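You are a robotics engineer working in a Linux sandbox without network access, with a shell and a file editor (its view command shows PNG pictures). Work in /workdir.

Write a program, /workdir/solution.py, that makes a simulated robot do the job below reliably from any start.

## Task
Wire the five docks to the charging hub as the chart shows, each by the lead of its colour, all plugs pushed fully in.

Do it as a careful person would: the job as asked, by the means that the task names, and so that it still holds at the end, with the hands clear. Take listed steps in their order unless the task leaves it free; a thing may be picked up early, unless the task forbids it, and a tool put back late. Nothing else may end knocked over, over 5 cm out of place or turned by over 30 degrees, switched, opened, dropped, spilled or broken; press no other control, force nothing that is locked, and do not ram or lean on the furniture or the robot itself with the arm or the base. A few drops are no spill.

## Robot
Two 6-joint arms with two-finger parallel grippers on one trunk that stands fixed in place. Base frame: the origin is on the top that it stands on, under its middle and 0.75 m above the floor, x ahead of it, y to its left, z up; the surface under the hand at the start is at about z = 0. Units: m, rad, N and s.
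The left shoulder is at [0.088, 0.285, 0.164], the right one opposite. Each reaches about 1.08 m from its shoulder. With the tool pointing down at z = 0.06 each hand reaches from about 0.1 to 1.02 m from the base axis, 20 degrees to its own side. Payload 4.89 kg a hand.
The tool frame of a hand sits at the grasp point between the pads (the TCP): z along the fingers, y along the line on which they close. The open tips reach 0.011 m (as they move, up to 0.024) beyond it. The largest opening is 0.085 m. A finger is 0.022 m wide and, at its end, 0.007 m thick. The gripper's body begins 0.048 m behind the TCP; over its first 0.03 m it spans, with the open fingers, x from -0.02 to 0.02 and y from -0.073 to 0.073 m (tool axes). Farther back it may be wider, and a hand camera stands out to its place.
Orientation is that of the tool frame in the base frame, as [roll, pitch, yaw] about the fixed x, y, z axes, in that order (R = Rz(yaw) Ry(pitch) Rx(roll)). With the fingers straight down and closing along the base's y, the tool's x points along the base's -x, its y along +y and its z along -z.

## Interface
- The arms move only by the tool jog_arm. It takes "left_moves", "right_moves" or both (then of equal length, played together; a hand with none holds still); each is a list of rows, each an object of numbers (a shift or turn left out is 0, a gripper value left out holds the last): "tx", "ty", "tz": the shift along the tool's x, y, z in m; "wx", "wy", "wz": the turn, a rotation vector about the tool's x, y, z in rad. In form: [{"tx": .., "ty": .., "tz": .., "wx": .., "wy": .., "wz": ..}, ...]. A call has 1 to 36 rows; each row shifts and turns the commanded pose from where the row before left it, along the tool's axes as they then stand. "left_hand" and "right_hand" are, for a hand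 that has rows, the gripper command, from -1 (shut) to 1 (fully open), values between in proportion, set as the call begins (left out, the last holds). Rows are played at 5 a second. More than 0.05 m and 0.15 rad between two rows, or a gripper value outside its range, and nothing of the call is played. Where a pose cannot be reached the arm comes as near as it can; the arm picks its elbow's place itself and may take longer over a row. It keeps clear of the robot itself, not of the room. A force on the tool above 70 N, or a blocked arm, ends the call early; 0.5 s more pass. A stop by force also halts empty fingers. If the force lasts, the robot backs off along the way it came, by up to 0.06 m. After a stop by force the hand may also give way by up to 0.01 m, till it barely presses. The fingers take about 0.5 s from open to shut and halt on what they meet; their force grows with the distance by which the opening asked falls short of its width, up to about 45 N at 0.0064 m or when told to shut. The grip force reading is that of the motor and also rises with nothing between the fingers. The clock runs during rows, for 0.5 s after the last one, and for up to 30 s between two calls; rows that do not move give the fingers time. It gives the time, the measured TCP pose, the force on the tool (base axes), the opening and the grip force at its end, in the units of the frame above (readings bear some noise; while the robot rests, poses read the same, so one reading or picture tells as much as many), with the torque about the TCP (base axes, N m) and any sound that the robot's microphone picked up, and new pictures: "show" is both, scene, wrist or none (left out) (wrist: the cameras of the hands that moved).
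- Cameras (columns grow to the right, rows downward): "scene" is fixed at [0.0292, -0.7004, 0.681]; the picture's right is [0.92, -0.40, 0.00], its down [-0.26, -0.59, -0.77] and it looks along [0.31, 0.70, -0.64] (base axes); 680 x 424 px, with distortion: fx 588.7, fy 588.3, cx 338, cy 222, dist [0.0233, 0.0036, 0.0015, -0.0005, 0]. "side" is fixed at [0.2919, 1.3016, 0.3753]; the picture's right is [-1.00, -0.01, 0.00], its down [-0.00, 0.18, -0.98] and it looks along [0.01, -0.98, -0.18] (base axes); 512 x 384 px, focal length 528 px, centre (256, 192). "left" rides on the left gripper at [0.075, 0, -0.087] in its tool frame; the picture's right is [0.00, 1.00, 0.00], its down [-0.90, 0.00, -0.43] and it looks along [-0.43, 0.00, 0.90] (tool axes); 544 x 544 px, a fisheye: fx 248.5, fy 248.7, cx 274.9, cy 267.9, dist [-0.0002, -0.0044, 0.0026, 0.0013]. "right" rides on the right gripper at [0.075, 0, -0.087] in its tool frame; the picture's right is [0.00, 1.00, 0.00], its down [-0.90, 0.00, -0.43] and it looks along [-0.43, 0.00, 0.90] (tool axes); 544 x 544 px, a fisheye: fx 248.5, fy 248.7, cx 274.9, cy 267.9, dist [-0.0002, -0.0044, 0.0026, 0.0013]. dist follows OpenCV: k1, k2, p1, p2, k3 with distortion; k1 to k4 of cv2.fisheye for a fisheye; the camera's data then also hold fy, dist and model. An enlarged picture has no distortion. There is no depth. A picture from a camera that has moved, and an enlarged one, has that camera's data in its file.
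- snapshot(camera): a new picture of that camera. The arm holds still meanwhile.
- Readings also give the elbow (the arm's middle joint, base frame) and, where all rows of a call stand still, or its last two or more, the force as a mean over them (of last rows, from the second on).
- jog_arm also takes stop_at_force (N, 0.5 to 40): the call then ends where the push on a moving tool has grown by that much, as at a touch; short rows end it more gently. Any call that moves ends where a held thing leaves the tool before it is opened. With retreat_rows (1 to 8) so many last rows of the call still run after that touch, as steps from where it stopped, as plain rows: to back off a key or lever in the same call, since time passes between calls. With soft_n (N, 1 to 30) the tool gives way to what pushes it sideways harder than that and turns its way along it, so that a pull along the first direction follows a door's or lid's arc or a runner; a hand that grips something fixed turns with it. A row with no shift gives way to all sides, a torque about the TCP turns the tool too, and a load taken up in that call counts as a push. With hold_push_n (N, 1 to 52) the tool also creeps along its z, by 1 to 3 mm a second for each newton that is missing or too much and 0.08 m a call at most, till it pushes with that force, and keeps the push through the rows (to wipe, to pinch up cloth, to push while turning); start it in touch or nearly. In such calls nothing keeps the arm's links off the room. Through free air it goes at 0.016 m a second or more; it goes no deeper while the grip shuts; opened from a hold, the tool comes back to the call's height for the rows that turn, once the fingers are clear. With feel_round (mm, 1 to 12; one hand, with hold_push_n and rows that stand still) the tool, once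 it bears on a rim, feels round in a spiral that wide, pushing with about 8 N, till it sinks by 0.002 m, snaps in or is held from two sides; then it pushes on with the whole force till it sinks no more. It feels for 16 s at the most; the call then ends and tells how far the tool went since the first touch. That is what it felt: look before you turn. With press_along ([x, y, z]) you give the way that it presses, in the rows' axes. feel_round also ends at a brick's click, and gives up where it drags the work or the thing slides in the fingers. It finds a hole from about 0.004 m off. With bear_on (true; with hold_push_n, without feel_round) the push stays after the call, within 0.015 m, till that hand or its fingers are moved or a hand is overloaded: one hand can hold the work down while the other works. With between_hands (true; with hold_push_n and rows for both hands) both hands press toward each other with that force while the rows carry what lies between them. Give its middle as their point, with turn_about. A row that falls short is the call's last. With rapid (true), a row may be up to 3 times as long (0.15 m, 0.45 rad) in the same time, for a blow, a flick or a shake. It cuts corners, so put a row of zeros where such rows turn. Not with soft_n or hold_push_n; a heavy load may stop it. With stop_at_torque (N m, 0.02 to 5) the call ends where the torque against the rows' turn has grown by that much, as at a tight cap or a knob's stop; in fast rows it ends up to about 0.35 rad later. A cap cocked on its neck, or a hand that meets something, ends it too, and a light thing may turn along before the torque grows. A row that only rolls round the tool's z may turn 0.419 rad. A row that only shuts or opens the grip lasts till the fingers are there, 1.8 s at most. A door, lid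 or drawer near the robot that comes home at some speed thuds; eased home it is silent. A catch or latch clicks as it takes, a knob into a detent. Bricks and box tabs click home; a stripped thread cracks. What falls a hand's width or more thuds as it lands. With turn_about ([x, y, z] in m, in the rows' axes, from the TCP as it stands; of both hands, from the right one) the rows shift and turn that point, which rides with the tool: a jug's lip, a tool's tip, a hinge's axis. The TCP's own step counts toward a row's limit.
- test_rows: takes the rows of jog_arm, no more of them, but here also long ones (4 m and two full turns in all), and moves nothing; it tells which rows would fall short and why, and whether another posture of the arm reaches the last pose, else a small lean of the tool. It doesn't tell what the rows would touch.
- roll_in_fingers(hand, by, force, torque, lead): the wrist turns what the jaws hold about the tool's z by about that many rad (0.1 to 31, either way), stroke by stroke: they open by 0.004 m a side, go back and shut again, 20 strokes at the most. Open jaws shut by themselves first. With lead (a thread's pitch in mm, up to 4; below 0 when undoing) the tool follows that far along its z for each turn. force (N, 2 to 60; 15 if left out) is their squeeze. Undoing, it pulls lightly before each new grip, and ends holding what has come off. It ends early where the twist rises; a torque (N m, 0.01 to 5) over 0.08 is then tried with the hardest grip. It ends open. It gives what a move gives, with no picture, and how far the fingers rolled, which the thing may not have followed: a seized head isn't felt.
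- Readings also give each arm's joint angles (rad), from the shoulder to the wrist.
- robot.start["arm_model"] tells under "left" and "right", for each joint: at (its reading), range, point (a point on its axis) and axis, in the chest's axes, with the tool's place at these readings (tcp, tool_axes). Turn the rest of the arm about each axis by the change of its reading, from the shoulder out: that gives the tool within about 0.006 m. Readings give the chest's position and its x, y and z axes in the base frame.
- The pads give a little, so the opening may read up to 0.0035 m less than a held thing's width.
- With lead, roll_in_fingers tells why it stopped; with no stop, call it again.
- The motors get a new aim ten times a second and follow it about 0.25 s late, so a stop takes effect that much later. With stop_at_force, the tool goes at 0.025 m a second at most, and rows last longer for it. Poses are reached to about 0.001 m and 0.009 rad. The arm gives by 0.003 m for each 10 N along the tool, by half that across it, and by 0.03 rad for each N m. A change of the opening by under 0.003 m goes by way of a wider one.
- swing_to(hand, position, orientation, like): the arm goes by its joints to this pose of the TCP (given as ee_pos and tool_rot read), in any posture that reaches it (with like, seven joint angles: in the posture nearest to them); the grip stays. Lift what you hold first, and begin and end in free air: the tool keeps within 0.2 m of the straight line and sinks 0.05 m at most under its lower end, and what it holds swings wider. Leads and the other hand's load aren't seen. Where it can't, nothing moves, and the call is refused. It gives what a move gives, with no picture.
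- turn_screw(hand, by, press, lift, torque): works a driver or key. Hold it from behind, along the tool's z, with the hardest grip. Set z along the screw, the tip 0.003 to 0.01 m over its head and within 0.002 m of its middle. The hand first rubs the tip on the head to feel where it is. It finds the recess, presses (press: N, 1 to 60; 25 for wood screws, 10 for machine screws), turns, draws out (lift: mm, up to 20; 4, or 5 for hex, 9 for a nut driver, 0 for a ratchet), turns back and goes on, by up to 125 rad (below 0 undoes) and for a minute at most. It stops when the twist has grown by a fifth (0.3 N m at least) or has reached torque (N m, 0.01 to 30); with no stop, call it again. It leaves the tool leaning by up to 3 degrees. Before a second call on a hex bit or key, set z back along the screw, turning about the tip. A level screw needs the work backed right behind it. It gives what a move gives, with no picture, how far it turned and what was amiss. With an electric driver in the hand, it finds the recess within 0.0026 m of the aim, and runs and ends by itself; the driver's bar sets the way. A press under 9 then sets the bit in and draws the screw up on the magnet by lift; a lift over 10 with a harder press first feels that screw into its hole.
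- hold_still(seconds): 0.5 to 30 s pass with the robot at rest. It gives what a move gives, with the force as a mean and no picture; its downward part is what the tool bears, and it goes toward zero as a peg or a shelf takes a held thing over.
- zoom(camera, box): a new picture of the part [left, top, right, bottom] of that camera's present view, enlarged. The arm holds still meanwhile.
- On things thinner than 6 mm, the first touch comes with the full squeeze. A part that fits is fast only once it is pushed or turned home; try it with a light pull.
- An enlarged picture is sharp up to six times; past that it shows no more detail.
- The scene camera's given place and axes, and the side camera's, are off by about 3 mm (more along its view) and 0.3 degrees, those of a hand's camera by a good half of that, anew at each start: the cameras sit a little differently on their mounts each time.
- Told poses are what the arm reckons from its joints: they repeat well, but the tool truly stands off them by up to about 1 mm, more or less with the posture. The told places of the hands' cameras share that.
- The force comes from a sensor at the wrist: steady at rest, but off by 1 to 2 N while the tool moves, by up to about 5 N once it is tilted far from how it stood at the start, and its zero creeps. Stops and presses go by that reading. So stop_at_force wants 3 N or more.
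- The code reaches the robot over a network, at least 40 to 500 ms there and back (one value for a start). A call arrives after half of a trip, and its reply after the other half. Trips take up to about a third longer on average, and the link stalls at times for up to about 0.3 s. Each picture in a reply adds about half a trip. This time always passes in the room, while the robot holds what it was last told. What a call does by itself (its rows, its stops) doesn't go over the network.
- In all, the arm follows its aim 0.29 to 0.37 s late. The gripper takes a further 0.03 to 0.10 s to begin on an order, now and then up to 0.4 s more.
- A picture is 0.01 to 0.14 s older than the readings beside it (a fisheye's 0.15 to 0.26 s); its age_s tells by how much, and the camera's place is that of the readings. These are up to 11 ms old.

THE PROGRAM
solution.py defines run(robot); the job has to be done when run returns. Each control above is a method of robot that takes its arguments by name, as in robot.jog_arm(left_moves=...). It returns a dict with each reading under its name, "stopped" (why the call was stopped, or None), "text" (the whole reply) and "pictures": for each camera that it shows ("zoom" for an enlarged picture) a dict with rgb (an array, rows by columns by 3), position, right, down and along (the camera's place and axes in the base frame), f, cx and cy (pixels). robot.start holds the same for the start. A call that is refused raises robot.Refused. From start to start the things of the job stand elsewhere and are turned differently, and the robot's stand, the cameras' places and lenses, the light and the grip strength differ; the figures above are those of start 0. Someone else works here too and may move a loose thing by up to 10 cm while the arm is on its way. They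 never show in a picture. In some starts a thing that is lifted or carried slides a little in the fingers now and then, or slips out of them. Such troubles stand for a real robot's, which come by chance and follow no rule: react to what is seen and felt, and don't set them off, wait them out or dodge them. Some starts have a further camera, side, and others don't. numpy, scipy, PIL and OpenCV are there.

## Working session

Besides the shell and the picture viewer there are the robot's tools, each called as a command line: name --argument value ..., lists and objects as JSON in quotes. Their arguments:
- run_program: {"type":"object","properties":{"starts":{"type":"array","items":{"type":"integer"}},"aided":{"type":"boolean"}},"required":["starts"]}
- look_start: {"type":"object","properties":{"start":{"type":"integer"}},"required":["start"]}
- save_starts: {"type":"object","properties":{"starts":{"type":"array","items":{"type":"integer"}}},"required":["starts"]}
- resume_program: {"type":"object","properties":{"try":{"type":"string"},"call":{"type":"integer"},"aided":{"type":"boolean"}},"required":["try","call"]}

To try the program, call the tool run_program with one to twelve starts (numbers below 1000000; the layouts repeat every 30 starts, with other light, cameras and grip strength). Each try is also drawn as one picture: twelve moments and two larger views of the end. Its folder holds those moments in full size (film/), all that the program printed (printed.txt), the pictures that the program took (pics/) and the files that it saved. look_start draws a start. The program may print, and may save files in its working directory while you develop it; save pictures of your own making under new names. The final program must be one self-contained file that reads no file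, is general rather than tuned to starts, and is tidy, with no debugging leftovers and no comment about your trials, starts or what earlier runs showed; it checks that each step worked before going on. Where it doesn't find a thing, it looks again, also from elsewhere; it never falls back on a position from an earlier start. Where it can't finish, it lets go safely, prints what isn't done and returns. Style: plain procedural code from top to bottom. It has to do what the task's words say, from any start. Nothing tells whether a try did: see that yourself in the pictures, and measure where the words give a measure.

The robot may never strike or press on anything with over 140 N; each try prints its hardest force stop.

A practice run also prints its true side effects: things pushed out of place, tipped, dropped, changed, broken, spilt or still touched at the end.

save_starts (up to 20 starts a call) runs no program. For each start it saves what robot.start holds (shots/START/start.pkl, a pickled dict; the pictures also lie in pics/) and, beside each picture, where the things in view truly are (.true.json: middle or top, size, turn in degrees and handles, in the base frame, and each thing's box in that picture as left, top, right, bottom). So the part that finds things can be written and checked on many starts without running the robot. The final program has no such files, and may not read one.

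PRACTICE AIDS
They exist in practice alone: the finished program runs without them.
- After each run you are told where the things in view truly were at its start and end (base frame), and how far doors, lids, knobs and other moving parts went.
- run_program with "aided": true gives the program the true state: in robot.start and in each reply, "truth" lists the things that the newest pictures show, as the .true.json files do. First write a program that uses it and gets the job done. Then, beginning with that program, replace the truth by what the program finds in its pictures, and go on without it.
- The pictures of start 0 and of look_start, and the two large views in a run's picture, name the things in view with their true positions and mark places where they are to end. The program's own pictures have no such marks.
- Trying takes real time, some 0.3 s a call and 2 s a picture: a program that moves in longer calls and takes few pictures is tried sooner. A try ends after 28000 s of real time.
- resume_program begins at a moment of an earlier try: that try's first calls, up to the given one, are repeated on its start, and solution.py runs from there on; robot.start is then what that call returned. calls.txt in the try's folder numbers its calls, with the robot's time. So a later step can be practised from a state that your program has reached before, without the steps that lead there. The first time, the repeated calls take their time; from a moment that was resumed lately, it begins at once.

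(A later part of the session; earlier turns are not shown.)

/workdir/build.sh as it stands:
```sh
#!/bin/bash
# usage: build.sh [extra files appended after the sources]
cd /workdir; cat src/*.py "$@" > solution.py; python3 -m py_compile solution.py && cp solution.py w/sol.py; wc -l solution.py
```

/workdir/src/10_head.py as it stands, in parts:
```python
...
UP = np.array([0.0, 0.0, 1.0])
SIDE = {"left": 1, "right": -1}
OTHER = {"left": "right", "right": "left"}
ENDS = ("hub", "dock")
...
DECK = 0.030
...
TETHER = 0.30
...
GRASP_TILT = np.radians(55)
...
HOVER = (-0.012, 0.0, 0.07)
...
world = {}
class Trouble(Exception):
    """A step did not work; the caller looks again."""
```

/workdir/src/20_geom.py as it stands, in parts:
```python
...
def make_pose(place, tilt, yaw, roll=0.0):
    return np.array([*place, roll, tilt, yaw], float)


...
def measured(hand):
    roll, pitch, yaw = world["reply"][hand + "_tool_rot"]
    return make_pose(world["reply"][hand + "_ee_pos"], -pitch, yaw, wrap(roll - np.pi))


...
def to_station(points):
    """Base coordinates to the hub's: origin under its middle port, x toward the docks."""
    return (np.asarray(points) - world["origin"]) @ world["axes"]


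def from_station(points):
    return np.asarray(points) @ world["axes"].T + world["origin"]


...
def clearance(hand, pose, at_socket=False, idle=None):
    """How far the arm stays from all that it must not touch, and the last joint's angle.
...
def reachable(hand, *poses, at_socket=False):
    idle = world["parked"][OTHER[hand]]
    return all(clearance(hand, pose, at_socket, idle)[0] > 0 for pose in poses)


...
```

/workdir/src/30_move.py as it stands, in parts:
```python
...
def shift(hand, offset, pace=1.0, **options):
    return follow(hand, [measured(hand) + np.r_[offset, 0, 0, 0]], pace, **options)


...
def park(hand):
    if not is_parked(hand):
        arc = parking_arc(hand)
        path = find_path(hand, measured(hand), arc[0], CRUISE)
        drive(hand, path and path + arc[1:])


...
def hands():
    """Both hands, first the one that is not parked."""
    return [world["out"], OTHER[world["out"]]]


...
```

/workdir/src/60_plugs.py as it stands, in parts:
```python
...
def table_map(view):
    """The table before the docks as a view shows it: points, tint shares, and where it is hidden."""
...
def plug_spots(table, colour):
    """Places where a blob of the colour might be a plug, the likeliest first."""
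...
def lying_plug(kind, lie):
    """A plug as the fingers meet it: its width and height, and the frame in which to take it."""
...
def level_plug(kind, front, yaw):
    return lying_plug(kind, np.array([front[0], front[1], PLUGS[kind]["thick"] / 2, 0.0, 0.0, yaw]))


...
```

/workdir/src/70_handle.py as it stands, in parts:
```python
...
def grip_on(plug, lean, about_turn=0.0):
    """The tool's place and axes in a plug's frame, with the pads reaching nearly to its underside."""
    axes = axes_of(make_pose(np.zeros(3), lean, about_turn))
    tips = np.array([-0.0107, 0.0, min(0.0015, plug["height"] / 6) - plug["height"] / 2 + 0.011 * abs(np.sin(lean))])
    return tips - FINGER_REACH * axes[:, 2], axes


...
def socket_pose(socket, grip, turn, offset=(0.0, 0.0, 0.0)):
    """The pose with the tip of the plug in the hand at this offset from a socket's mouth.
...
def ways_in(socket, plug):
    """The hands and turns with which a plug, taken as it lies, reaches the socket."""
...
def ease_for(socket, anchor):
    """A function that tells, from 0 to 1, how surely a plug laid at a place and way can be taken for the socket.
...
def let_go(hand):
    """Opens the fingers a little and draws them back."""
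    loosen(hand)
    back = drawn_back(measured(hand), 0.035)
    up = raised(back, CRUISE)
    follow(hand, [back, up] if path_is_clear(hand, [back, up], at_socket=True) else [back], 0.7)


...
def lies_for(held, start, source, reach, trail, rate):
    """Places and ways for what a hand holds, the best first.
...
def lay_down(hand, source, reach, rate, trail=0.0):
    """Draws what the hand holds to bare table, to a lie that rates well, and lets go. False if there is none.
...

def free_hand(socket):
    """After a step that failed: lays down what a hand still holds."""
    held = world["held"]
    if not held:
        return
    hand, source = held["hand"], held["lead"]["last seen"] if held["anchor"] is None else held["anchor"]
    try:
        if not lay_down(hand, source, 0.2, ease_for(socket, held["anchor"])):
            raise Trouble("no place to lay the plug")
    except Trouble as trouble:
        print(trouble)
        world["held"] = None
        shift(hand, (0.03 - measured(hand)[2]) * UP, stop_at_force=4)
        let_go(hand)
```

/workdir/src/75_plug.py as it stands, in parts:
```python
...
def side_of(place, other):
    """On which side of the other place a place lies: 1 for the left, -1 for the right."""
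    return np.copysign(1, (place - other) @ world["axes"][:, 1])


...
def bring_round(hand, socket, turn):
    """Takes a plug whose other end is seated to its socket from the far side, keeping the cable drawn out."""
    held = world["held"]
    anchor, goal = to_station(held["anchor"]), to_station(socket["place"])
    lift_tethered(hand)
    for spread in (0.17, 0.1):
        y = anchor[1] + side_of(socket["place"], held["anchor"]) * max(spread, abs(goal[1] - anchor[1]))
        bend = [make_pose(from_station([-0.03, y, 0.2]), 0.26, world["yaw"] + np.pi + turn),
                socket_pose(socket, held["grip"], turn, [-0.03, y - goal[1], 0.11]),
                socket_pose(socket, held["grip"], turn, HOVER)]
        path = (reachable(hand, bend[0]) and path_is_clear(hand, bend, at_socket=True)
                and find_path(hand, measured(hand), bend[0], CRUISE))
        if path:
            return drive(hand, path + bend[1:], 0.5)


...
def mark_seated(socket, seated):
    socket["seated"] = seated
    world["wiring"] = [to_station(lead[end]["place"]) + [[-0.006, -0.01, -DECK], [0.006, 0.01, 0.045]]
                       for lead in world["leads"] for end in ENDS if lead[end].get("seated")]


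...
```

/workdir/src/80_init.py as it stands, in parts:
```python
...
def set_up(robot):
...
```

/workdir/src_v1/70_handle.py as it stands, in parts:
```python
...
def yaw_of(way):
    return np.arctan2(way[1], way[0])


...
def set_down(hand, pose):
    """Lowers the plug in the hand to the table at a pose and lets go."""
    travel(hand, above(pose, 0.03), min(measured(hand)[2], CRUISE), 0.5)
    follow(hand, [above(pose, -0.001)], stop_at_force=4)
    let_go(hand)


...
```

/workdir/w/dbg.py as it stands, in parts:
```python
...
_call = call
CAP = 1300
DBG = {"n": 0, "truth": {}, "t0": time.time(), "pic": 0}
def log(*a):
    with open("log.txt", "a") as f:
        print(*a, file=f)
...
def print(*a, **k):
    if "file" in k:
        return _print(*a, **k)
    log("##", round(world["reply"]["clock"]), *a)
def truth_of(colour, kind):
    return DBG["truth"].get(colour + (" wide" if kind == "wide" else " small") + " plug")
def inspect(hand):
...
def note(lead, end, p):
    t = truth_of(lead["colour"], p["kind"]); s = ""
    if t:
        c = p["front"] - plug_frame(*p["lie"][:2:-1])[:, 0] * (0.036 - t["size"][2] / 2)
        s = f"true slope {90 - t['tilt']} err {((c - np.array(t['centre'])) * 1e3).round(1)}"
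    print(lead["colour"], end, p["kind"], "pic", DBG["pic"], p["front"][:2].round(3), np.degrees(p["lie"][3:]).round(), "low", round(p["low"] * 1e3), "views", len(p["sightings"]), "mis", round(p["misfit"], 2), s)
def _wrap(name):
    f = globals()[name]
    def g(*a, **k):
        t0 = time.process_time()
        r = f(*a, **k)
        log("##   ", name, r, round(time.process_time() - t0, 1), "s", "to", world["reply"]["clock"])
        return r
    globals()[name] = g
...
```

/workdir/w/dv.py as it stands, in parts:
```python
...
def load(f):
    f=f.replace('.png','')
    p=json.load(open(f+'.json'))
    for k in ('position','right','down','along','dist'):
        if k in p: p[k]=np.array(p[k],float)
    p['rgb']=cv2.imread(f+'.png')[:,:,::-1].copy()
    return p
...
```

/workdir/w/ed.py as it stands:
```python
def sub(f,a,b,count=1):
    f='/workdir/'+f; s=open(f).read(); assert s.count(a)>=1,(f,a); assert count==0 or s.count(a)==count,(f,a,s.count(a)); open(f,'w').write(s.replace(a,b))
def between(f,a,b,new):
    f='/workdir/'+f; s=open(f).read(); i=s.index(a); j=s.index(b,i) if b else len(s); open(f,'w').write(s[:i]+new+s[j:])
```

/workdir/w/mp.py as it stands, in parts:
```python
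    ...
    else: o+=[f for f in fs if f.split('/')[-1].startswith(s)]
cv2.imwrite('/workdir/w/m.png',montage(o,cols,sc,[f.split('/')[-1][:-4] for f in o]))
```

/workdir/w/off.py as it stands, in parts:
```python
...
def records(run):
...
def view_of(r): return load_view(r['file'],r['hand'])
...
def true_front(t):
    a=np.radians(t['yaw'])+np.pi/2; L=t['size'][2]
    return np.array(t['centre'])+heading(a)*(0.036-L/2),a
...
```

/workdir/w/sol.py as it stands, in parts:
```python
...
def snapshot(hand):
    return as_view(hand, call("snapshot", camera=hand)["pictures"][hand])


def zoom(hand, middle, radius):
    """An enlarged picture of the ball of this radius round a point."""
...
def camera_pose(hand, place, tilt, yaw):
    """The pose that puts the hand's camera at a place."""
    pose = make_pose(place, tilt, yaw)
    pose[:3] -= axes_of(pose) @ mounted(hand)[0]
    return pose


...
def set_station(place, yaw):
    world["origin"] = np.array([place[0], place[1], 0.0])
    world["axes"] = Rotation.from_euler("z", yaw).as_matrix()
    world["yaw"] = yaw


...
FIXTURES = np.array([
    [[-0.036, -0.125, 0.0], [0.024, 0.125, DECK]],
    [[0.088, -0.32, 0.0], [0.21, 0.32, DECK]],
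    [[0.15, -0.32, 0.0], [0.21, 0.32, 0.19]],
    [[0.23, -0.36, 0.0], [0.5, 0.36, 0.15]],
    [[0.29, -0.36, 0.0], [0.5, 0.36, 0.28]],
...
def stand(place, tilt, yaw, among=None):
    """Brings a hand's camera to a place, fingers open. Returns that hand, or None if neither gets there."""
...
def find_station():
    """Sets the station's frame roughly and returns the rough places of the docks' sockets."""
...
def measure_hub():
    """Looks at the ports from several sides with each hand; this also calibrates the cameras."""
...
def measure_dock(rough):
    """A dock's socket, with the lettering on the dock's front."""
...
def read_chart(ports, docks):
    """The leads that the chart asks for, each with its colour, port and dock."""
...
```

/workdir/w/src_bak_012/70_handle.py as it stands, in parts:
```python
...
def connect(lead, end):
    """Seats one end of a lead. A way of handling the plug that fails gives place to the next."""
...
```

```bash
cd /workdir && cat > src/78_check.py <<'EOF'
# ---------------------------------------------------------------- checking the seated plugs

def stand_before(side):
    """Brings a hand's camera to where it sees the hub and the docks from the front, on one side."""
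    for ahead, aside, height in ((-0.17, 0.12, 0.2), (-0.15, 0.16, 0.24), (-0.12, 0.1, 0.28), (-0.1, 0.05, 0.32)):
        hand = stand(from_station([ahead, side * aside, height]), -0.5, world["yaw"] + np.pi)
        if hand:
            return hand
    raise Trouble("no view of the seated plugs")


def check_plugs():
    world["sounds"].clear()
    for side in (1, -1):
        hand = stand_before(side)
        snapshot(hand)
        for lead, end in product(world["leads"], ENDS):
            if lead[end].get("seated"):
                zoom(hand, lead[end]["place"] + 0.012 * UP, 0.035)


EOF
cat > src/90_run.py <<'EOF'
def order_leads(leads):
    """Notes where each lead lies. Those among the hub and the docks come first, then those near the middle."""
    hand = next(filter(None, (stand(from_station([-0.05, y, 0.42]), 0.05, np.pi) for y in (0.0, 0.08, -0.08))), None)
    if not hand:
        raise Trouble("no view of the table")
    table = table_map(snapshot(hand))
    for lead in leads:
        spots = plug_spots(table, lead["colour"])[:2] or [from_station([-0.1, 0.0, 0.0])]
        lead["last seen"] = spots[0]
        lead["rank"] = (max(to_station(spot)[0] for spot in spots) < -0.03, abs(np.mean(spots, axis=0)[1]))
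    return sorted(leads, key=lambda lead: lead["rank"])


def survey():
    """Finds the hub, the docks and the leads, and reads the chart."""
    for _ in range(3):
        try:
            sockets = find_station()
            ports = measure_hub()
            return order_leads(read_chart(ports, [measure_dock(rough) for rough in sockets]))
        except Trouble as trouble:
            print(trouble)
    raise Trouble("the hub, the docks and the chart could not be made out")


def open_ends():
    return [(lead, end) for lead, end in product(world["leads"], ENDS) if not lead[end].get("seated")]


def wire_all():
    """Connects lead after lead, the hub end first, and goes round again for whatever is left or has come loose."""
    for _ in range(4):
        for lead in world["leads"]:
            if connect(lead, "hub"):
                connect(lead, "dock")
            if "pop" in world["sounds"]:
                check_plugs()
        check_plugs()
        if not open_ends():
            return


def clear_hands():
    for hand in hands():
        if world["held"] and world["held"]["hand"] == hand:
            set_down(hand)
        try:
            park(hand)
        except Trouble as trouble:
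            print(trouble)


def run(robot):
    set_up(robot)
    try:
        world["leads"] = survey()
        wire_all()
    except (Trouble, robot.Refused) as trouble:
        print(f"not finished: {trouble}")
    clear_hands()
    for lead, end in open_ends():
        print(f"not done: the {lead['colour']} lead is not plugged into the {end}")
EOF
python3 - <<'EOF'
import sys; sys.path.insert(0,'/workdir/w')
from ed import *
between('src/70_handle.py','def free_hand(',None,'''def set_down(hand):
    """Lowers what the hand holds till it touches, and lets go."""
    world["held"] = None
    shift(hand, (0.03 - measured(hand)[2]) * UP, stop_at_force=4)
    let_go(hand)


def free_hand(socket):
    """After a step that failed: lays down what a hand still holds."""
    held = world["held"]
    if held:
        source = held["lead"]["last seen"] if held["anchor"] is None else held["anchor"]
        try:
            if lay_down(held["hand"], source, 0.2, ease_for(socket, held["anchor"])):
                return
        except Trouble as trouble:
            print(trouble)
        set_down(held["hand"])


''')
between('w/dbg.py','def _wrap(name):',None,'''def _wrap(name, before=None, after=None):
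    f = globals()[name]
    def g(*a, **k):
        if before: before(*a, **k)
        t0 = time.process_time()
        r = f(*a, **k)
        if after: after(r, time.process_time() - t0, *a, **k)
        return r
    globals()[name] = g
for _n in ("move_plug", "tow_plug", "seat_plug"):
    _wrap(_n, after=lambda r, dt, *a, _n=_n, **k: log("##   ", _n, r, round(dt, 1), "s to", world["reply"]["clock"]))
_wrap("find_plug", after=lambda p, dt, lead, kind: note(lead, "hub" if kind == "wide" else "dock", p))
def _grasped(r, dt, hand, *a, **k):
    if k.get("skew"): log("##    skew", round(np.degrees(k["skew"])))
    inspect(hand)
_wrap("grasp", after=_grasped)
_wrap("survey", after=lambda r, dt: print([(l["colour"], float(to_station(l["hub"]["place"])[1].round(2)), float(to_station(l["dock"]["place"])[1].round(3))) for l in r]))
def _plug(hand, socket, turn): DBG["plug"] = (hand, socket, turn, world["held"]["grip"])
_wrap("plug_in", before=_plug)
def _pressed(r, dt, hand, force, **k):
    if "plug" not in DBG: return
    _, socket, turn, grip = DBG["plug"]
    print("   press", socket["kind"], hand, round(np.degrees(turn)), k, ((measured(hand) - socket_pose(socket, grip, turn))[:3] * 1000).round(1), world["sounds"])
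_wrap("press", after=_pressed)
_wrap("lay_down", after=lambda r, dt, hand, *a: log("##    laid", r, hand, measured(hand)[:2].round(2), np.degrees(measured(hand)[3:]).round(), round(dt, 1), "s"))
_wrap("bring_to_hub", after=lambda r, dt, hand, lead, turn: log("##    other end at", lead["last seen"][:2].round(2)))
def _followed(r, dt, hand, path, *a, **k):
    if r and DBG.get("leaving"): print("   LEAVE STOP", r[:60], measured(hand).round(3), world["reply"][hand + "_force"])
_wrap("follow", after=_followed)
_wrap("leave_plug", before=lambda *a: DBG.update(leaving=True), after=lambda *a: DBG.update(leaving=False))
_wrap("bring_round", after=lambda r, dt, hand, socket, turn: measured(hand)[4] > 0 and log("##    no way round"))
def _checked(r, dt):
    DBG["tag"] = None
    for lead, end in product(world["leads"], ENDS):
        t = truth_of(lead["colour"], lead[end]["kind"])
        if t and lead[end].get("seated"):
            off = (np.array(t["centre"]) - lead[end]["place"]) * 1000
            if np.hypot(*off[:2]) > 2.5 or off[2] > 15.6 or t["tilt"] > 4:
                print("   TRUTH BAD", lead["colour"], end, off.round(1), t["tilt"])
                if np.hypot(*off[:2]) > 10 and DBG.get("use truth", True): mark_seated(lead[end], False)
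def _check(*a):
    print("check", world["sounds"]); DBG["tag"] = "check"
    json.dump([{"colour": l["colour"], **{e: {"place": l[e]["place"].tolist(), "kind": l[e]["kind"], "seated": bool(l[e].get("seated"))} for e in ENDS}} for l in world["leads"]], open(f"leads{DBG['pic']}.json", "w"))
_wrap("check_plugs", before=_check, after=_checked)
''')
sub('w/dbg.py','CAP = 1300','CAP = 1800')
EOF
./build.sh w/dbg.py && cd w && cat > t18.py <<'EOF'
from off import *
import time, pickle
class R: pass
r=R(); r.start=pickle.load(open('/workdir/shots/1/start.pkl','rb'))
for run in ('012_start31','012_start45'):
    rs=records(run); k=[i for i,x in enumerate(rs) if 'zoom' not in x['file']][3]
    set_up(r); set_station(rs[k]['origin'],rs[k]['yaw']); world['fixtures']=FIXTURES
    for h in SIDE: world['camera error'][h]=np.array(rs[k]['cam'][h])
    world['table']=table_map(view_of(rs[k]))
    sock={'place':from_station([0,0,DECK]),'kind':'wide'}
    for c in ('blue','red','green','white','yellow'):
        f,a=true_front(rs[k]['T'][c+' wide plug'])
        p=level_plug('wide',f,a); t0=time.time()
        held={'lead':{'colour':c,'tried':[]},'anchor':None}
        e=ease_for(sock,None)
        L=lies_for(held,f-0.01*p['way'],f-0.13*p['way'],0.13,0,e)
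        print(c,f,round(np.degrees(a)),e(f,p['way']),len(L),L[0][0],round(np.degrees(yaw_of(L[0][1]))),e(*L[0]),round(time.time()-t0,1))
    pe=lying_plug('wide',np.array([0,0,0.008,1.57,0,0]))
    for y in (0.08,0.04,0,-0.04,-0.08):
        print(y,ways_in({'place':from_station([0,y,DECK]),'kind':'wide'},pe))
    for py,dy,kind in ((0.08,0.135,'round'),(0.04,0.27,'flat'),(0,-0.135,'round'),(-0.04,0,'flat'),(-0.08,-0.27,'flat')):
        s={'place':from_station([0.112,dy,DECK]),'kind':kind}; pl=level_plug(kind,np.zeros(3),0); g=grip_on(pl,GRASP_TILT)
        for hand,turn in ways_in(s,pl):
            world['held']={'hand':hand,'anchor':from_station([0,py,0.066]),'slack':TETHER}
            out=[]
            for spread in (0.17,0.1):
                y=py+np.sign(dy-py)*max(spread,abs(dy-py))
                bend=[make_pose(from_station([-0.03,y,0.2]),0.26,world['yaw']+np.pi),socket_pose(s,g,0,[-0.03,y-dy,0.11]),socket_pose(s,g,0,HOVER)]
                out.append([round(clearance(hand,b,True,world['parked'][OTHER[hand]])[0],3) for b in bend])
            print(dy,hand,out); world['held']=None
        print('   edge',ways_in(s,lying_plug(kind,np.array([0,0,0.008,1.57,0,0]))) if kind=='flat' else '')
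    for side in (1,-1):
        print([[h for h in SIDE if reachable(h,camera_pose(h,from_station([a,side*b,c]),-0.5,np.pi))] for a,b,c in ((-0.17, 0.12, 0.2), (-0.15, 0.16, 0.24), (-0.12, 0.1, 0.28), (-0.1, 0.05, 0.32))])
EOF
python3 t18.py
```

```text
1719 solution.py
blue [ 0.1949 -0.0049  0.005 ] -73 0.6499999999999999 309 [ 0.2568 -0.08    0.    ] -63 0.8999999999999999 2.2
red [0.2306 0.1217 0.005 ] 237 0.8 334 [0.3368 0.1    0.    ] -75 0.9999999999999999 2.5
green [ 0.1737 -0.3039  0.005 ] 104 0.0 336 [ 0.2368 -0.04    0.    ] 85 0.9999999999999999 2.2
white [ 0.2604 -0.2276  0.005 ] 97 0.35 370 [ 0.1368 -0.02    0.    ] 112 0.9999999999999999 2.4
yellow [0.3872 0.0628 0.005 ] 258 0.65 315 [0.2168 0.24   0.    ] 166 0.9999999999999999 2.3
0.08 [('right', 1.5707963267948966), ('right', -1.5707963267948966), ('left', 1.5707963267948966), ('left', -1.5707963267948966)]
0.04 [('right', 1.5707963267948966), ('right', -1.5707963267948966), ('left', 1.5707963267948966), ('left', -1.5707963267948966)]
0 [('right', 1.5707963267948966), ('right', -1.5707963267948966), ('left', 1.5707963267948966), ('left', -1.5707963267948966)]
-0.04 [('right', 1.5707963267948966), ('right', -1.5707963267948966), ('left', 1.5707963267948966), ('left', -1.5707963267948966)]
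-0.08 [('right', 1.5707963267948966), ('right', -1.5707963267948966), ('left', 1.5707963267948966), ('left', -1.5707963267948966)]
0.135 right [[np.float64(0.081), np.float64(0.074), np.float64(0.078)], [np.float64(0.129), np.float64(0.077), np.float64(0.078)]]
0.135 left [[np.float64(0.081), np.float64(0.086), np.float64(0.078)], [np.float64(0.129), np.float64(0.089), np.float64(0.078)]]
   edge 
0.27 right [[np.float64(0.032), np.float64(0.038), np.float64(0.047)], [np.float64(0.032), np.float64(0.038), np.float64(0.047)]]
0.27 left [[np.float64(0.032), np.float64(0.038), np.float64(0.047)], [np.float64(0.032), np.float64(0.038), np.float64(0.047)]]
   edge []
-0.135 right [[np.float64(0.081), np.float64(0.064), np.float64(0.071)], [np.float64(0.107), np.float64(0.078), np.float64(0.071)]]
-0.135 left [[np.float64(0.081), np.float64(0.071), np.float64(0.072)], [np.float64(0.107), np.float64(0.072), np.float64(0.072)]]
   edge 
0 right [[np.float64(0.081), np.float64(0.08), np.float64(0.079)], [np.float64(0.129), np.float64(0.085), np.float64(0.079)]]
0 left [[np.float64(0.081), np.float64(0.084), np.float64(0.077)], [np.float64(0.129), np.float64(0.079), np.float64(0.077)]]
   edge []
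-0.27 right [[np.float64(0.066), np.float64(0.035), np.float64(0.021)], [np.float64(0.066), np.float64(0.035), np.float64(0.021)]]
-0.27 left [[-1.0, np.float64(0.021), np.float64(0.039)], [-1.0, np.float64(0.021), np.float64(0.039)]]
   edge []
[['left', 'right'], ['left', 'right'], ['left', 'right'], ['left', 'right']]
[['left', 'right'], ['left', 'right'], ['left', 'right'], ['left', 'right']]
blue [0.1274 0.0646 0.005 ] -84 0.44999999999999996 145 [0.2067 0.02   0.    ] -62 0.8999999999999999 0.9
red [0.0165 0.111  0.005 ] 255 0.44999999999999996 160 [ 0.1067 -0.32    0.    ] -84 0.8999999999999999 1.0
green [ 0.1745 -0.123   0.005 ] 105 0.55 166 [ 0.1867 -0.02    0.    ] 95 0.8999999999999999 1.1
white [ 0.0857 -0.1266  0.005 ] 113 0.35 217 [ 0.1267 -0.02    0.    ] 92 0.9 1.4
yellow [0.2474 0.1766 0.005 ] 263 0.25 173 [0.2067 0.04   0.    ] -102 0.9 1.1
0.08 [('right', 1.5707963267948966), ('right', -1.5707963267948966), ('left', 1.5707963267948966), ('left', -1.5707963267948966)]
0.04 [('right', 1.5707963267948966), ('right', -1.5707963267948966), ('left', 1.5707963267948966), ('left', -1.5707963267948966)]
0 [('right', 1.5707963267948966), ('right', -1.5707963267948966), ('left', 1.5707963267948966), ('left', -1.5707963267948966)]
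-0.04 [('right', 1.5707963267948966), ('right', -1.5707963267948966), ('left', 1.5707963267948966), ('left', -1.5707963267948966)]
-0.08 [('right', 1.5707963267948966), ('right', -1.5707963267948966), ('left', 1.5707963267948966), ('left', -1.5707963267948966)]
0.135 right [[np.float64(0.081), np.float64(0.068), np.float64(0.071)], [np.float64(0.129), np.float64(0.069), np.float64(0.071)]]
0.135 left [[np.float64(0.081), np.float64(0.022), np.float64(0.076)], [np.float64(0.129), np.float64(0.06), np.float64(0.076)]]
   edge 
0.27 right [[np.float64(0.032), np.float64(0.038), np.float64(0.047)], [np.float64(0.032), np.float64(0.038), np.float64(0.047)]]
   edge []
-0.135 right [[np.float64(0.081), np.float64(0.067), np.float64(0.077)], [np.float64(0.107), np.float64(0.086), np.float64(0.077)]]
-0.135 left [[np.float64(0.081), np.float64(0.069), np.float64(0.071)], [np.float64(0.107), np.float64(0.07), np.float64(0.071)]]
   edge 
0 right [[np.float64(0.081), np.float64(0.07), np.float64(0.075)], [np.float64(0.129), np.float64(0.072), np.float64(0.075)]]
0 left [[np.float64(0.081), np.float64(0.086), np.float64(0.076)], [np.float64(0.129), np.float64(0.078), np.float64(0.076)]]
   edge []
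-0.27 left [[np.float64(0.066), np.float64(0.062), np.float64(0.068)], [np.float64(0.066), np.float64(0.062), np.float64(0.068)]]
   edge []
[['left', 'right'], ['left', 'right'], ['left', 'right'], ['left', 'right']]
[['left', 'right'], ['left', 'right'], ['left', 'right'], ['left', 'right']]
```

```bash
cd /workdir && python3 - <<'EOF'
import sys; sys.path.insert(0,'/workdir/w')
from ed import *
sub('src/75_plug.py','''    for spread in (0.17, 0.1):
        y = anchor[1] + side_of(socket["place"], held["anchor"]) * max(spread, abs(goal[1] - anchor[1]))
''','''    for spread in (max(0.17, abs(goal[1] - anchor[1])), 0.15, 0.1):
        y = anchor[1] + side_of(socket["place"], held["anchor"]) * spread
''')
EOF
./build.sh w/dbg.py; nproc
```

```text
1719 solution.py
2
```

run_program --starts '[31,34,45,54,37,56]' --aided true

```text
start 31: the program ran to its end; ended at 884 s after 393 calls; force stops 0; side effects: none; picture: runs/017_start31/film.png
truly, at the start (base frame, m): red charging lead middle [0.312, 0.207, 0.002]; red wide plug middle [0.238, 0.133, 0.005], turned 147.0 degrees; red small plug middle [0.275, 0.11, 0.004], turned 147.0 degrees; blue charging lead middle [0.182, 0.113, 0.002]; blue wide plug middle [0.191, 0.008, 0.005], turned -163.0 degrees; blue small plug middle [0.233, 0.02, 0.006], turned -163.0 degrees; green charging lead middle [0.223, -0.411, 0.002]; green wide plug middle [0.177, -0.317, 0.005], turned 14.0 degrees; green small plug middle [0.22, -0.307, 0.004], turned 14.0 degrees; yellow charging lead middle [0.428, 0.173, 0.002]; yellow wide plug middle [0.39, 0.076, 0.005], turned 168.0 degrees; yellow small plug middle [0.433, 0.066, 0.006], turned 168.0 degrees; white charging lead middle [0.296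, -0.341, 0.002]; white wide plug middle [0.262, -0.241, 0.005], turned 7.0 degrees; white small plug middle [0.306, -0.237, 0.004], turned 7.0 degrees; docked phone middle [0.548, 0.17, 0.105], turned -90.0 degrees
truly, at the end (base frame, m): red charging lead middle [0.45, 0.046, 0.107]; red wide plug middle [0.374, -0.06, 0.044], turned 90.0 degrees; red small plug middle [0.486, 0.17, 0.045], turned -92.0 degrees; blue charging lead middle [0.464, -0.017, 0.063]; blue wide plug middle [0.374, -0.02, 0.044], turned 90.0 degrees; blue small plug middle [0.486, 0.035, 0.043], turned 94.0 degrees; green charging lead middle [0.476, -0.149, 0.084]; green wide plug middle [0.374, -0.14, 0.044], turned 90.0 degrees; green small plug middle [0.486, -0.1, 0.045], turned 90.0 degrees; yellow charging lead middle [0.475, -0.137, 0.06]; yellow wide plug middle [0.374, -0.1, 0.044], turned 91.0 degrees; yellow small plug middle [0.486, -0.235, 0.043], turned 115.0 degrees; white charging lead middle [0.462, -0.262, 0.08]; white wide plug middle [0.374, -0.18, 0.044], turned 90.0 degrees; white small plug middle [0.485, -0.37, 0.045], turned 89.0 degrees

start 34: the program ran to its end; ended at 1079 s after 401 calls; force stops 0; side effects: none; picture: runs/017_start34/film.png
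truly, at the start (base frame, m): red charging lead middle [0.021, 0.159, 0.002]; red wide plug middle [0.068, 0.065, 0.005], turned -141.0 degrees; red small plug middle [0.102, 0.093, 0.004], turned -141.0 degrees; blue charging lead middle [0.178, 0.216, 0.002]; blue wide plug middle [0.201, 0.113, 0.005], turned -155.0 degrees; blue small plug middle [0.241, 0.132, 0.006], turned -155.0 degrees; green charging lead middle [0.146, -0.183, 0.002]; green wide plug middle [0.148, -0.078, 0.005], turned -13.0 degrees; green small plug middle [0.191, -0.089, 0.004], turned -13.0 degrees; yellow charging lead middle [0.337, 0.287, 0.002]; yellow wide plug middle [0.337, 0.181, 0.005], turned -168.0 degrees; yellow small plug middle [0.38, 0.19, 0.006], turned -168.0 degrees; white charging lead middle [0.245, -0.28, 0.002]; white wide plug middle [0.228, -0.176, 0.005], turned -3.0 degrees; white small plug middle [0.272, -0.18, 0.004], turned -3.0 degrees; docked torch middle [0.498, -0.135, 0.088], turned -90.0 degrees
truly, at the end (base frame, m): red charging lead middle [0.414, 0.138, 0.084]; red wide plug middle [0.325, 0.04, 0.044], turned 90.0 degrees; red small plug middle [0.436, 0.27, 0.045], turned -89.0 degrees; blue charging lead middle [0.363, 0.089, 0.07]; blue wide plug middle [0.324, 0.08, 0.044], turned 92.0 degrees; blue small plug middle [0.435, 0.135, 0.043], turned 147.0 degrees; green charging lead middle [0.379, 0.005, 0.054]; green wide plug middle [0.324, -0.04, 0.044], turned 90.0 degrees; green small plug middle [0.438, 0.003, 0.046], turned 90.0 degrees; yellow charging lead middle [0.417, -0.043, 0.063]; yellow wide plug middle [0.323, 0.0, 0.044], turned 90.0 degrees; yellow small plug middle [0.436, -0.135, 0.043], turned 116.0 degrees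; white charging lead middle [0.393, -0.174, 0.119]; white wide plug middle [0.324, -0.08, 0.044], turned 90.0 degrees; white small plug middle [0.435, -0.27, 0.045], turned -92.0 degrees

start 45: the program ran to its end; ended at 1175 s after 442 calls; force stops 0; side effects: none; picture: runs/017_start45/film.png
truly, at the start (base frame, m): red charging lead middle [0.068, 0.217, 0.002]; red wide plug middle [0.02, 0.124, 0.005], turned 165.0 degrees; red small plug middle [0.062, 0.113, 0.004], turned 165.0 degrees; blue charging lead middle [0.138, 0.182, 0.002]; blue wide plug middle [0.126, 0.078, 0.005], turned -174.0 degrees; blue small plug middle [0.17, 0.082, 0.006], turned -174.0 degrees; green charging lead middle [0.226, -0.229, 0.002]; green wide plug middle [0.178, -0.136, 0.005], turned 15.0 degrees; green small plug middle [0.221, -0.126, 0.004], turned 15.0 degrees; yellow charging lead middle [0.283, 0.289, 0.002]; yellow wide plug middle [0.249, 0.19, 0.005], turned 173.0 degrees; yellow small plug middle [0.293, 0.184, 0.006], turned 173.0 degrees; white charging lead middle [0.151, -0.225, 0.002]; white wide plug middle [0.091, -0.139, 0.005], turned 23.0 degrees; white small plug middle [0.132, -0.123, 0.004], turned 23.0 degrees; docked phone middle [0.448, 0.27, 0.105], turned -90.0 degrees
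truly, at the end (base frame, m): red charging lead middle [0.339, 0.145, 0.117]; red wide plug middle [0.275, 0.04, 0.044], turned 90.0 degrees; red small plug middle [0.386, 0.263, 0.046], turned -90.0 degrees; blue charging lead middle [0.357, 0.069, 0.06]; blue wide plug middle [0.274, 0.08, 0.044], turned 88.0 degrees; blue small plug middle [0.385, 0.135, 0.044], turned 138.0 degrees; green charging lead middle [0.366, -0.067, 0.09]; green wide plug middle [0.273, -0.04, 0.044], turned 90.0 degrees; green small plug middle [0.385, -0.001, 0.046], turned 89.0 degrees; yellow charging lead middle [0.379, -0.033, 0.064]; yellow wide plug middle [0.278, 0.006, 0.049], turned 93.0 degrees; yellow small plug middle [0.386, -0.135, 0.043], turned 90.0 degrees; white charging lead middle [0.353, -0.173, 0.064]; white wide plug middle [0.274, -0.08, 0.044], turned 89.0 degrees; white small plug middle [0.385, -0.27, 0.045], turned -90.0 degrees

start 54: the program ran to its end; ended at 1038 s after 400 calls; force stops 0; side effects: none; picture: runs/017_start54/film.png
truly, at the start (base frame, m): red charging lead middle [0.096, 0.129, 0.002]; red wide plug middle [0.091, 0.023, 0.005], turned -170.0 degrees; red small plug middle [0.134, 0.032, 0.004], turned -171.0 degrees; blue charging lead middle [0.251, 0.122, 0.002]; blue wide plug middle [0.186, 0.039, 0.005], turned 154.0 degrees; blue small plug middle [0.225, 0.019, 0.006], turned 154.0 degrees; green charging lead middle [0.239, -0.312, 0.002]; green wide plug middle [0.204, -0.212, 0.005], turned 7.0 degrees; green small plug middle [0.248, -0.208, 0.004], turned 7.0 degrees; yellow charging lead middle [0.431, 0.231, 0.002]; yellow wide plug middle [0.398, 0.133, 0.005], turned 168.0 degrees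; yellow small plug middle [0.441, 0.124, 0.006], turned 168.0 degrees; white charging lead middle [0.351, -0.388, 0.002]; white wide plug middle [0.353, -0.283, 0.005], turned -13.0 degrees; white small plug middle [0.395, -0.294, 0.004], turned -13.0 degrees; docked phone middle [0.548, 0.22, 0.105], turned -90.0 degrees
truly, at the end (base frame, m): red charging lead middle [0.461, 0.094, 0.059]; red wide plug middle [0.374, -0.01, 0.044], turned 91.0 degrees; red small plug middle [0.486, 0.22, 0.045], turned 89.0 degrees; blue charging lead middle [0.452, 0.077, 0.057]; blue wide plug middle [0.374, 0.029, 0.044], turned 89.0 degrees; blue small plug middle [0.486, 0.085, 0.043], turned 117.0 degrees; green charging lead middle [0.469, -0.111, 0.091]; green wide plug middle [0.374, -0.09, 0.044], turned 90.0 degrees; green small plug middle [0.485, -0.05, 0.045], turned 91.0 degrees; yellow charging lead middle [0.474, -0.093, 0.064]; yellow wide plug middle [0.374, -0.05, 0.044], turned 91.0 degrees; yellow small plug middle [0.486, -0.185, 0.043], turned 88.0 degrees; white charging lead middle [0.446, -0.221, 0.126]; white wide plug middle [0.375, -0.131, 0.044], turned 89.0 degrees; white small plug middle [0.486, -0.318, 0.045], turned -90.0 degrees

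start 37: the program ran to its end; ended at 1807 s after 948 calls; force stops 0; side effects: none; picture: runs/017_start37/film.png
truly, at the start (base frame, m): red charging lead middle [0.053, 0.166, 0.002]; red wide plug middle [0.091, 0.068, 0.005], turned -147.0 degrees; red small plug middle [0.127, 0.093, 0.004], turned -147.0 degrees; blue charging lead middle [0.138, 0.115, 0.003]; blue wide plug middle [0.17, 0.017, 0.005], turned -151.0 degrees; blue small plug middle [0.208, 0.038, 0.006], turned -151.0 degrees; green charging lead middle [0.222, -0.286, 0.002]; green wide plug middle [0.2, -0.183, 0.005], turned 0.0 degrees; green small plug middle [0.244, -0.184, 0.004], turned 0.0 degrees; yellow charging lead middle [0.334, 0.273, 0.002]; yellow wide plug middle [0.318, 0.169, 0.005], turned -177.0 degrees; yellow small plug middle [0.362, 0.172, 0.006], turned -177.0 degrees; white charging lead middle [0.283, -0.375, 0.002]; white wide plug middle [0.261, -0.273, 0.005], turned 0.0 degrees; white small plug middle [0.305, -0.274, 0.004], turned 0.0 degrees; docked phone middle [0.498, 0.22, 0.105], turned -90.0 degrees
truly, at the end (base frame, m): red charging lead middle [0.378, 0.107, 0.111]; red wide plug middle [0.323, -0.01, 0.045], turned 89.0 degrees; red small plug middle [0.436, 0.22, 0.045], turned -92.0 degrees; blue charging lead middle [0.413, 0.039, 0.124]; blue wide plug middle [0.324, 0.03, 0.044], turned 90.0 degrees; blue small plug middle [0.436, 0.085, 0.043], turned -121.0 degrees; green charging lead middle [0.355, -0.104, 0.065]; green wide plug middle [0.324, -0.09, 0.044], turned 90.0 degrees; green small plug middle [0.252, -0.08, 0.011], turned 96.0 degrees; yellow charging lead middle [0.334, -0.189, 0.058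]; yellow wide plug middle [0.268, -0.282, 0.01], turned 20.0 degrees; yellow small plug middle [0.435, -0.184, 0.044], turned 119.0 degrees; white charging lead middle [0.4, -0.215, 0.061]; white wide plug middle [0.468, -0.121, 0.014], turned -56.0 degrees; white small plug middle [0.436, -0.317, 0.046], turned 91.0 degrees; docked wand middle [0.498, 0.085, 0.093], turned -90.0 degrees

start 56: the program ran to its end; ended at 1801 s after 839 calls; force stops 0; side effects: none; picture: runs/017_start56/film.png
truly, at the start (base frame, m): red charging lead middle [0.066, 0.117, 0.002]; red wide plug middle [0.095, 0.016, 0.005], turned -152.0 degrees; red small plug middle [0.133, 0.038, 0.004], turned -152.0 degrees; blue charging lead middle [0.242, 0.107, 0.002]; blue wide plug middle [0.193, 0.014, 0.005], turned 165.0 degrees; blue small plug middle [0.236, 0.002, 0.006], turned 164.0 degrees; green charging lead middle [0.159, -0.265, 0.002]; green wide plug middle [0.102, -0.176, 0.005], turned 20.0 degrees; green small plug middle [0.144, -0.162, 0.004], turned 20.0 degrees; yellow charging lead middle [0.367, 0.217, 0.002]; yellow wide plug middle [0.323, 0.122, 0.005], turned 167.0 degrees; yellow small plug middle [0.365, 0.112, 0.006], turned 167.0 degrees; white charging lead middle [0.28, -0.395, 0.002]; white wide plug middle [0.311, -0.294, 0.005], turned -29.0 degrees; white small plug middle [0.349, -0.317, 0.004], turned -29.0 degrees; docked reader middle [0.498, -0.37, 0.093], turned -90.0 degrees
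truly, at the end (base frame, m): red charging lead middle [0.065, 0.115, 0.002]; red wide plug middle [0.096, 0.014, 0.005], turned -150.0 degrees; red small plug middle [0.133, 0.038, 0.004], turned -153.0 degrees; blue charging lead middle [0.425, -0.004, 0.064]; blue wide plug middle [0.324, -0.021, 0.044], turned 90.0 degrees; blue small plug middle [0.436, 0.035, 0.043], turned 117.0 degrees; green charging lead middle [0.27, -0.25, 0.027]; green wide plug middle [0.323, -0.141, 0.044], turned 90.0 degrees; green small plug middle [0.227, -0.42, 0.007], turned 150.0 degrees; yellow charging lead middle [0.323, -0.259, 0.051]; yellow wide plug middle [0.249, -0.322, 0.005], turned 169.0 degrees; yellow small plug middle [0.436, -0.235, 0.043], turned 126.0 degrees; white charging lead middle [0.414, -0.263, 0.065]; white wide plug middle [0.324, -0.18, 0.044], turned 91.0 degrees; white small plug middle [0.436, -0.37, 0.045], turned 91.0 degrees; docked wand middle [0.498, 0.035, 0.093], turned -90.0 degrees
```

```bash
cd /workdir; for s in 34 45; do echo "=== $s"; grep '^##' runs/017_start$s/log.txt | sed 's/ \+/ /g; s/^## //' | grep -v "inhand\|seat_plug True" | cut -c1-170; done
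```

```text
=== 34
87 [('yellow', 0.0, -0.135), ('red', 0.04, 0.27), ('green', -0.04, 0.0), ('white', -0.08, -0.27), ('blue', 0.08, 0.135)]
95 yellow hub wide pic 27 [0.34 0.169] [ -0. -0. -78.] low 0 views 2 mis 0.01 true slope 0 err [-0. 1. -0.4]
other end at [ 0.14 -0.2 ]
174 press wide right 0 {'feel_round': 4} [-0.8 -0.6 -7.9] {'snap'}
197 yellow dock round pic 32 [ 0.138 -0.203] [ 0. 1. -146.] low 0 views 2 mis 0.02 true slope 0 err [-0.8 0.5 -0.5]
232 press round right 0 {'feel_round': 4} [ -0.5 0.5 -10.5] {'snap'}
257 red hub wide pic 38 [0.075 0.055] [ 0. 0. -52.] low 0 views 1 mis 0.03 true slope 0 err [-1.3 0.3 -0.5]
other end at [0.22 0.29]
309 press wide right 0 {'feel_round': 4} [-1.2 -0.7 -7.2] {'snap'}
332 red dock flat pic 43 [0.219 0.256] [ 2. 0. 128.] low 0 views 2 mis 0.01 true slope 0 err [-0.3 -0.4 0.1]
373 press flat right 0 {'feel_round': 4} [-1. -0.5 -6.4] {'snap'}
395 green hub wide pic 49 [ 0.151 -0.065] [ 5. -1. 76.] low 0 views 2 mis 0.01 true slope 0 err [-0.6 -0.5 0.2]
skew 20
other end at [0.11 0.13]
483 press wide left 0 {'feel_round': 7} [-1.4 -0.3 -6. ] {'snap'}
505 green dock flat pic 54 [0.147 0.112] [ -4. 2. 162.] low 0 views 2 mis 0.01 true slope 2 err [ 0.7 -0. -0.1]
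562 press flat left 0 {'feel_round': 5} [ 0.3 -0.9 -6.2] set()
566 press flat left 0 {'rows': 15, 'soft_n': 2} [-0.3 -0.6 -7.6] set()
588 press flat left 0 {'feel_round': 7} [ 0.3 -1.1 -7.6] set()
592 press flat left 0 {'rows': 15, 'soft_n': 2} [-0.7 -1. -8.9] set()
614 press flat left 0 {'feel_round': 10} [-1.8 0.4 -7.1] set()
618 press flat left 0 {'rows': 15, 'soft_n': 2} [-2.6 0.4 -7.7] set()
622 green lead, dock end: the plug did not go in
laid True left [ 0.17 -0.04] [ -0. 55. 180.] 1.3 s
645 green dock flat pic 59 [ 0.115 -0.042] [ 3. 12. -176.] low 0 views 2 mis 0.01 true slope 13 err [ 1.4 -0. 0.3]
701 press flat left 0 {'feel_round': 5} [ 0.9 -0.6 -6.3] set()
705 press flat left 0 {'rows': 15, 'soft_n': 2} [ 0.5 -0.6 -6.9] {'snap'}
730 white hub wide pic 65 [ 0.228 -0.164] [-4. -1. 87.] low 0 views 2 mis 0.04 true slope 0 err [-0.4 -1.2 0.2]
skew 20
other end at [ 0.13 -0.23]
779 press wide left 0 {'feel_round': 4} [ -0.9 0.3 -10.4] {'snap'}
802 white dock flat pic 70 [ 0.161 -0.226] [ -10. -1. -150.] low 0 views 2 mis 0.04 true slope 0 err [0.7 0.3 1.1]
845 press flat left 0 {'feel_round': 4} [-2.5 1.5 -6.3] {'snap'}
867 blue hub wide pic 76 [0.206 0.102] [ -1. -0. -65.] low 0 views 2 mis 0.01 true slope 0 err [-0.2 1. -0.3]
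seat_plug False 0.0 s to 867.1
laid True left [0.17 0.05] [-0. 1. 96.] 3.7 s
move_plug True 3.9 s to 892.9
904 blue hub wide pic 82 [0.172 0.041] [ -5. -1. -81.] low 0 views 2 mis 0.01 true slope 0 err [-0.2 0. 0.2]
skew -10
other end at [ 0.13 -0.07]
983 press wide right 0 {'feel_round': 4} [-0.8 -0.7 -8.2] {'snap'}
1006 blue dock round pic 87 [ 0.114 -0.038] [ 0. -0. -158.] low 0 views 2 mis 0.02 true slope 0 err [-0.4 0. -0.6]
1042 press round right 0 {'feel_round': 4} [ -1.2 0. -11. ] {'snap'}
1056 check {'snap'}
1068 TRUTH BAD green dock [ 1.8 3.1 16. ] 11
=== 45
86 [('yellow', 0.0, -0.135), ('white', -0.08, -0.27), ('blue', 0.08, 0.135), ('red', 0.04, 0.27), ('green', -0.04, -0.0)]
94 yellow hub wide pic 27 [0.247 0.177] [ -2. -1. -97.] low 0 views 2 mis 0.03 true slope 0 err [-0.5 0.8 -0.2]
skew -20
other end at [ 0.26 -0.27]
156 press wide left 0 {'feel_round': 4} [-0.4 -1.1 -7.6] {'snap'}
179 yellow dock round pic 32 [ 0.234 -0.244] [ 0. 0. -120.] low 0 views 2 mis 0.02 true slope 0 err [-0.7 0. -0.6]
seat_plug False 0.0 s to 179.2
laid True right [ 0.15 -0.01] [ 0. -0. 139.] 0.8 s
move_plug True 1.0 s to 217.4
226 yellow dock round pic 37 [0.148 0.005] [ 0. 13. 144.] low 0 views 2 mis 0.01 true slope 13 err [-0.2 0.5 0.1]
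261 press round right 0 {'feel_round': 4} [ -0.5 -0.3 -10.6] {'snap'}
285 white hub wide pic 46 [ 0.085 -0.127] [ 4. -1. 113.] low 0 views 2 mis 0.04 true slope 0 err [-0.8 -0.2 0.2]
skew 10
other end at [ 0.08 -0.23]
355 press wide left 0 {'feel_round': 4} [-0.4 -0.7 -8. ] {'snap'}
381 white dock flat pic 56 [ 0.081 -0.213] [ 35. -4. -164.] low 0 views 2 mis 0.05 true slope 0 err [0.9 1.5 3.1]
430 press flat left 0 {'feel_round': 4} [-0.8 1.8 -2.1] set()
434 press flat left 0 {'rows': 15, 'soft_n': 2} [-3.3 0.8 -5.5] set()
462 press flat left 0 {'feel_round': 5} [-2.2 0.1 -9.3] set()
466 press flat left 0 {'rows': 15, 'soft_n': 2} [-2.2 0.1 -9.4] set()
476 white lead, dock end: the plug did not go in
laid True left [ 0.14 -0.14] [ 0. 55. -157.] 0.9 s
499 white dock flat pic 62 [ 0.097 -0.16 ] [-10. 31. 139.] low 0 views 2 mis 0.03 true slope 32 err [-0.4 0. 0.5]
539 press flat left 0 {'feel_round': 4} [-1.8 -0.3 -6.6] {'snap'}
563 blue hub wide pic 68 [0.127 0.065] [ 6. 0. -85.] low 0 views 2 mis 0.02 true slope 0 err [-0.5 0.9 0.2]
skew -20
other end at [0.23 0.28]
627 press wide right 0 {'feel_round': 4} [-1.7 0.6 -8.1] {'snap'}
650 blue dock round pic 73 [0.202 0.212] [ 0. 0. 126.] low 0 views 2 mis 0.01 true slope 0 err [-0.8 0.1 -0.6]
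seat_plug False 0.0 s to 650.0
laid True left [0.29 0.27] [-0. 0. 87.] 1.1 s
move_plug True 1.3 s to 684.9
695 blue dock round pic 78 [0.286 0.279] [ 0. -1. 87.] low 0 views 2 mis 0.01 true slope 0 err [-0.9 0.4 0.5]
736 press round left 0 {'feel_round': 4} [-1.1 -0.8 -9.7] {'snap'}
758 red hub wide pic 84 [0.016 0.112] [ 3. -1. -105.] low 0 views 2 mis 0.03 true slope 0 err [-0.5 0.7 0.1]
seat_plug False 0.0 s to 758.2
laid True left [0.2 0.03] [ -0. 1. 126.] 2.7 s
move_plug True 2.9 s to 786.1
796 red hub wide pic 91 [0.206 0.02 ] [ 4. -1. -55.] low 0 views 2 mis 0.01 true slope 0 err [-1.4 0.4 0.1]
other end at [0.06 0.21]
860 press wide right 0 {'feel_round': 4} [-1.8 -0.8 -8. ] {'snap'}
883 red dock flat pic 96 [0.109 0.191] [ -7. -1. 162.] low 0 views 2 mis 0.02 true slope 0 err [1.3 0.3 0.7]
skew -10
922 press flat right 0 {'feel_round': 4} [-1.1 -0. -7.3] {'snap'}
934 LEAVE STOP stopped in row 5 (right hand): the force on the tool changed [ 0.337 0.181 0.178 0.006 -0.649 3.14 ] [-1.3, -0.9, -0.8]
954 green hub wide pic 102 [ 0.174 -0.123] [ 3. -1. 105.] low 0 views 2 mis 0.03 true slope 0 err [-0.8 -0.3 0.1]
other end at [0.08 0.11]
1035 press wide left 0 {'feel_round': 4} [-1.5 -0.5 -8.6] {'snap'}
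1058 green dock flat pic 107 [0.115 0.101] [ 3. 4. 168.] low 0 views 2 mis 0.02 true slope 3 err [-0.2 0.5 0.3]
1111 press flat left 0 {'feel_round': 5} [-2.7 0.3 -7.1] set()
1115 press flat left 0 {'rows': 15, 'soft_n': 2} [-3.9 0.2 -7.9] set()
1137 press flat left 0 {'feel_round': 7} [-1.3 -2.3 -6.1] {'snap'}
1151 check {'snap'}
1162 TRUTH BAD yellow hub [ 4.7 5.5 19. ] 19
1162 TRUTH BAD red dock [ 0.5 -7.2 16. ] 21
1162 TRUTH BAD green dock [-0.4 -1.1 16. ] 5
```

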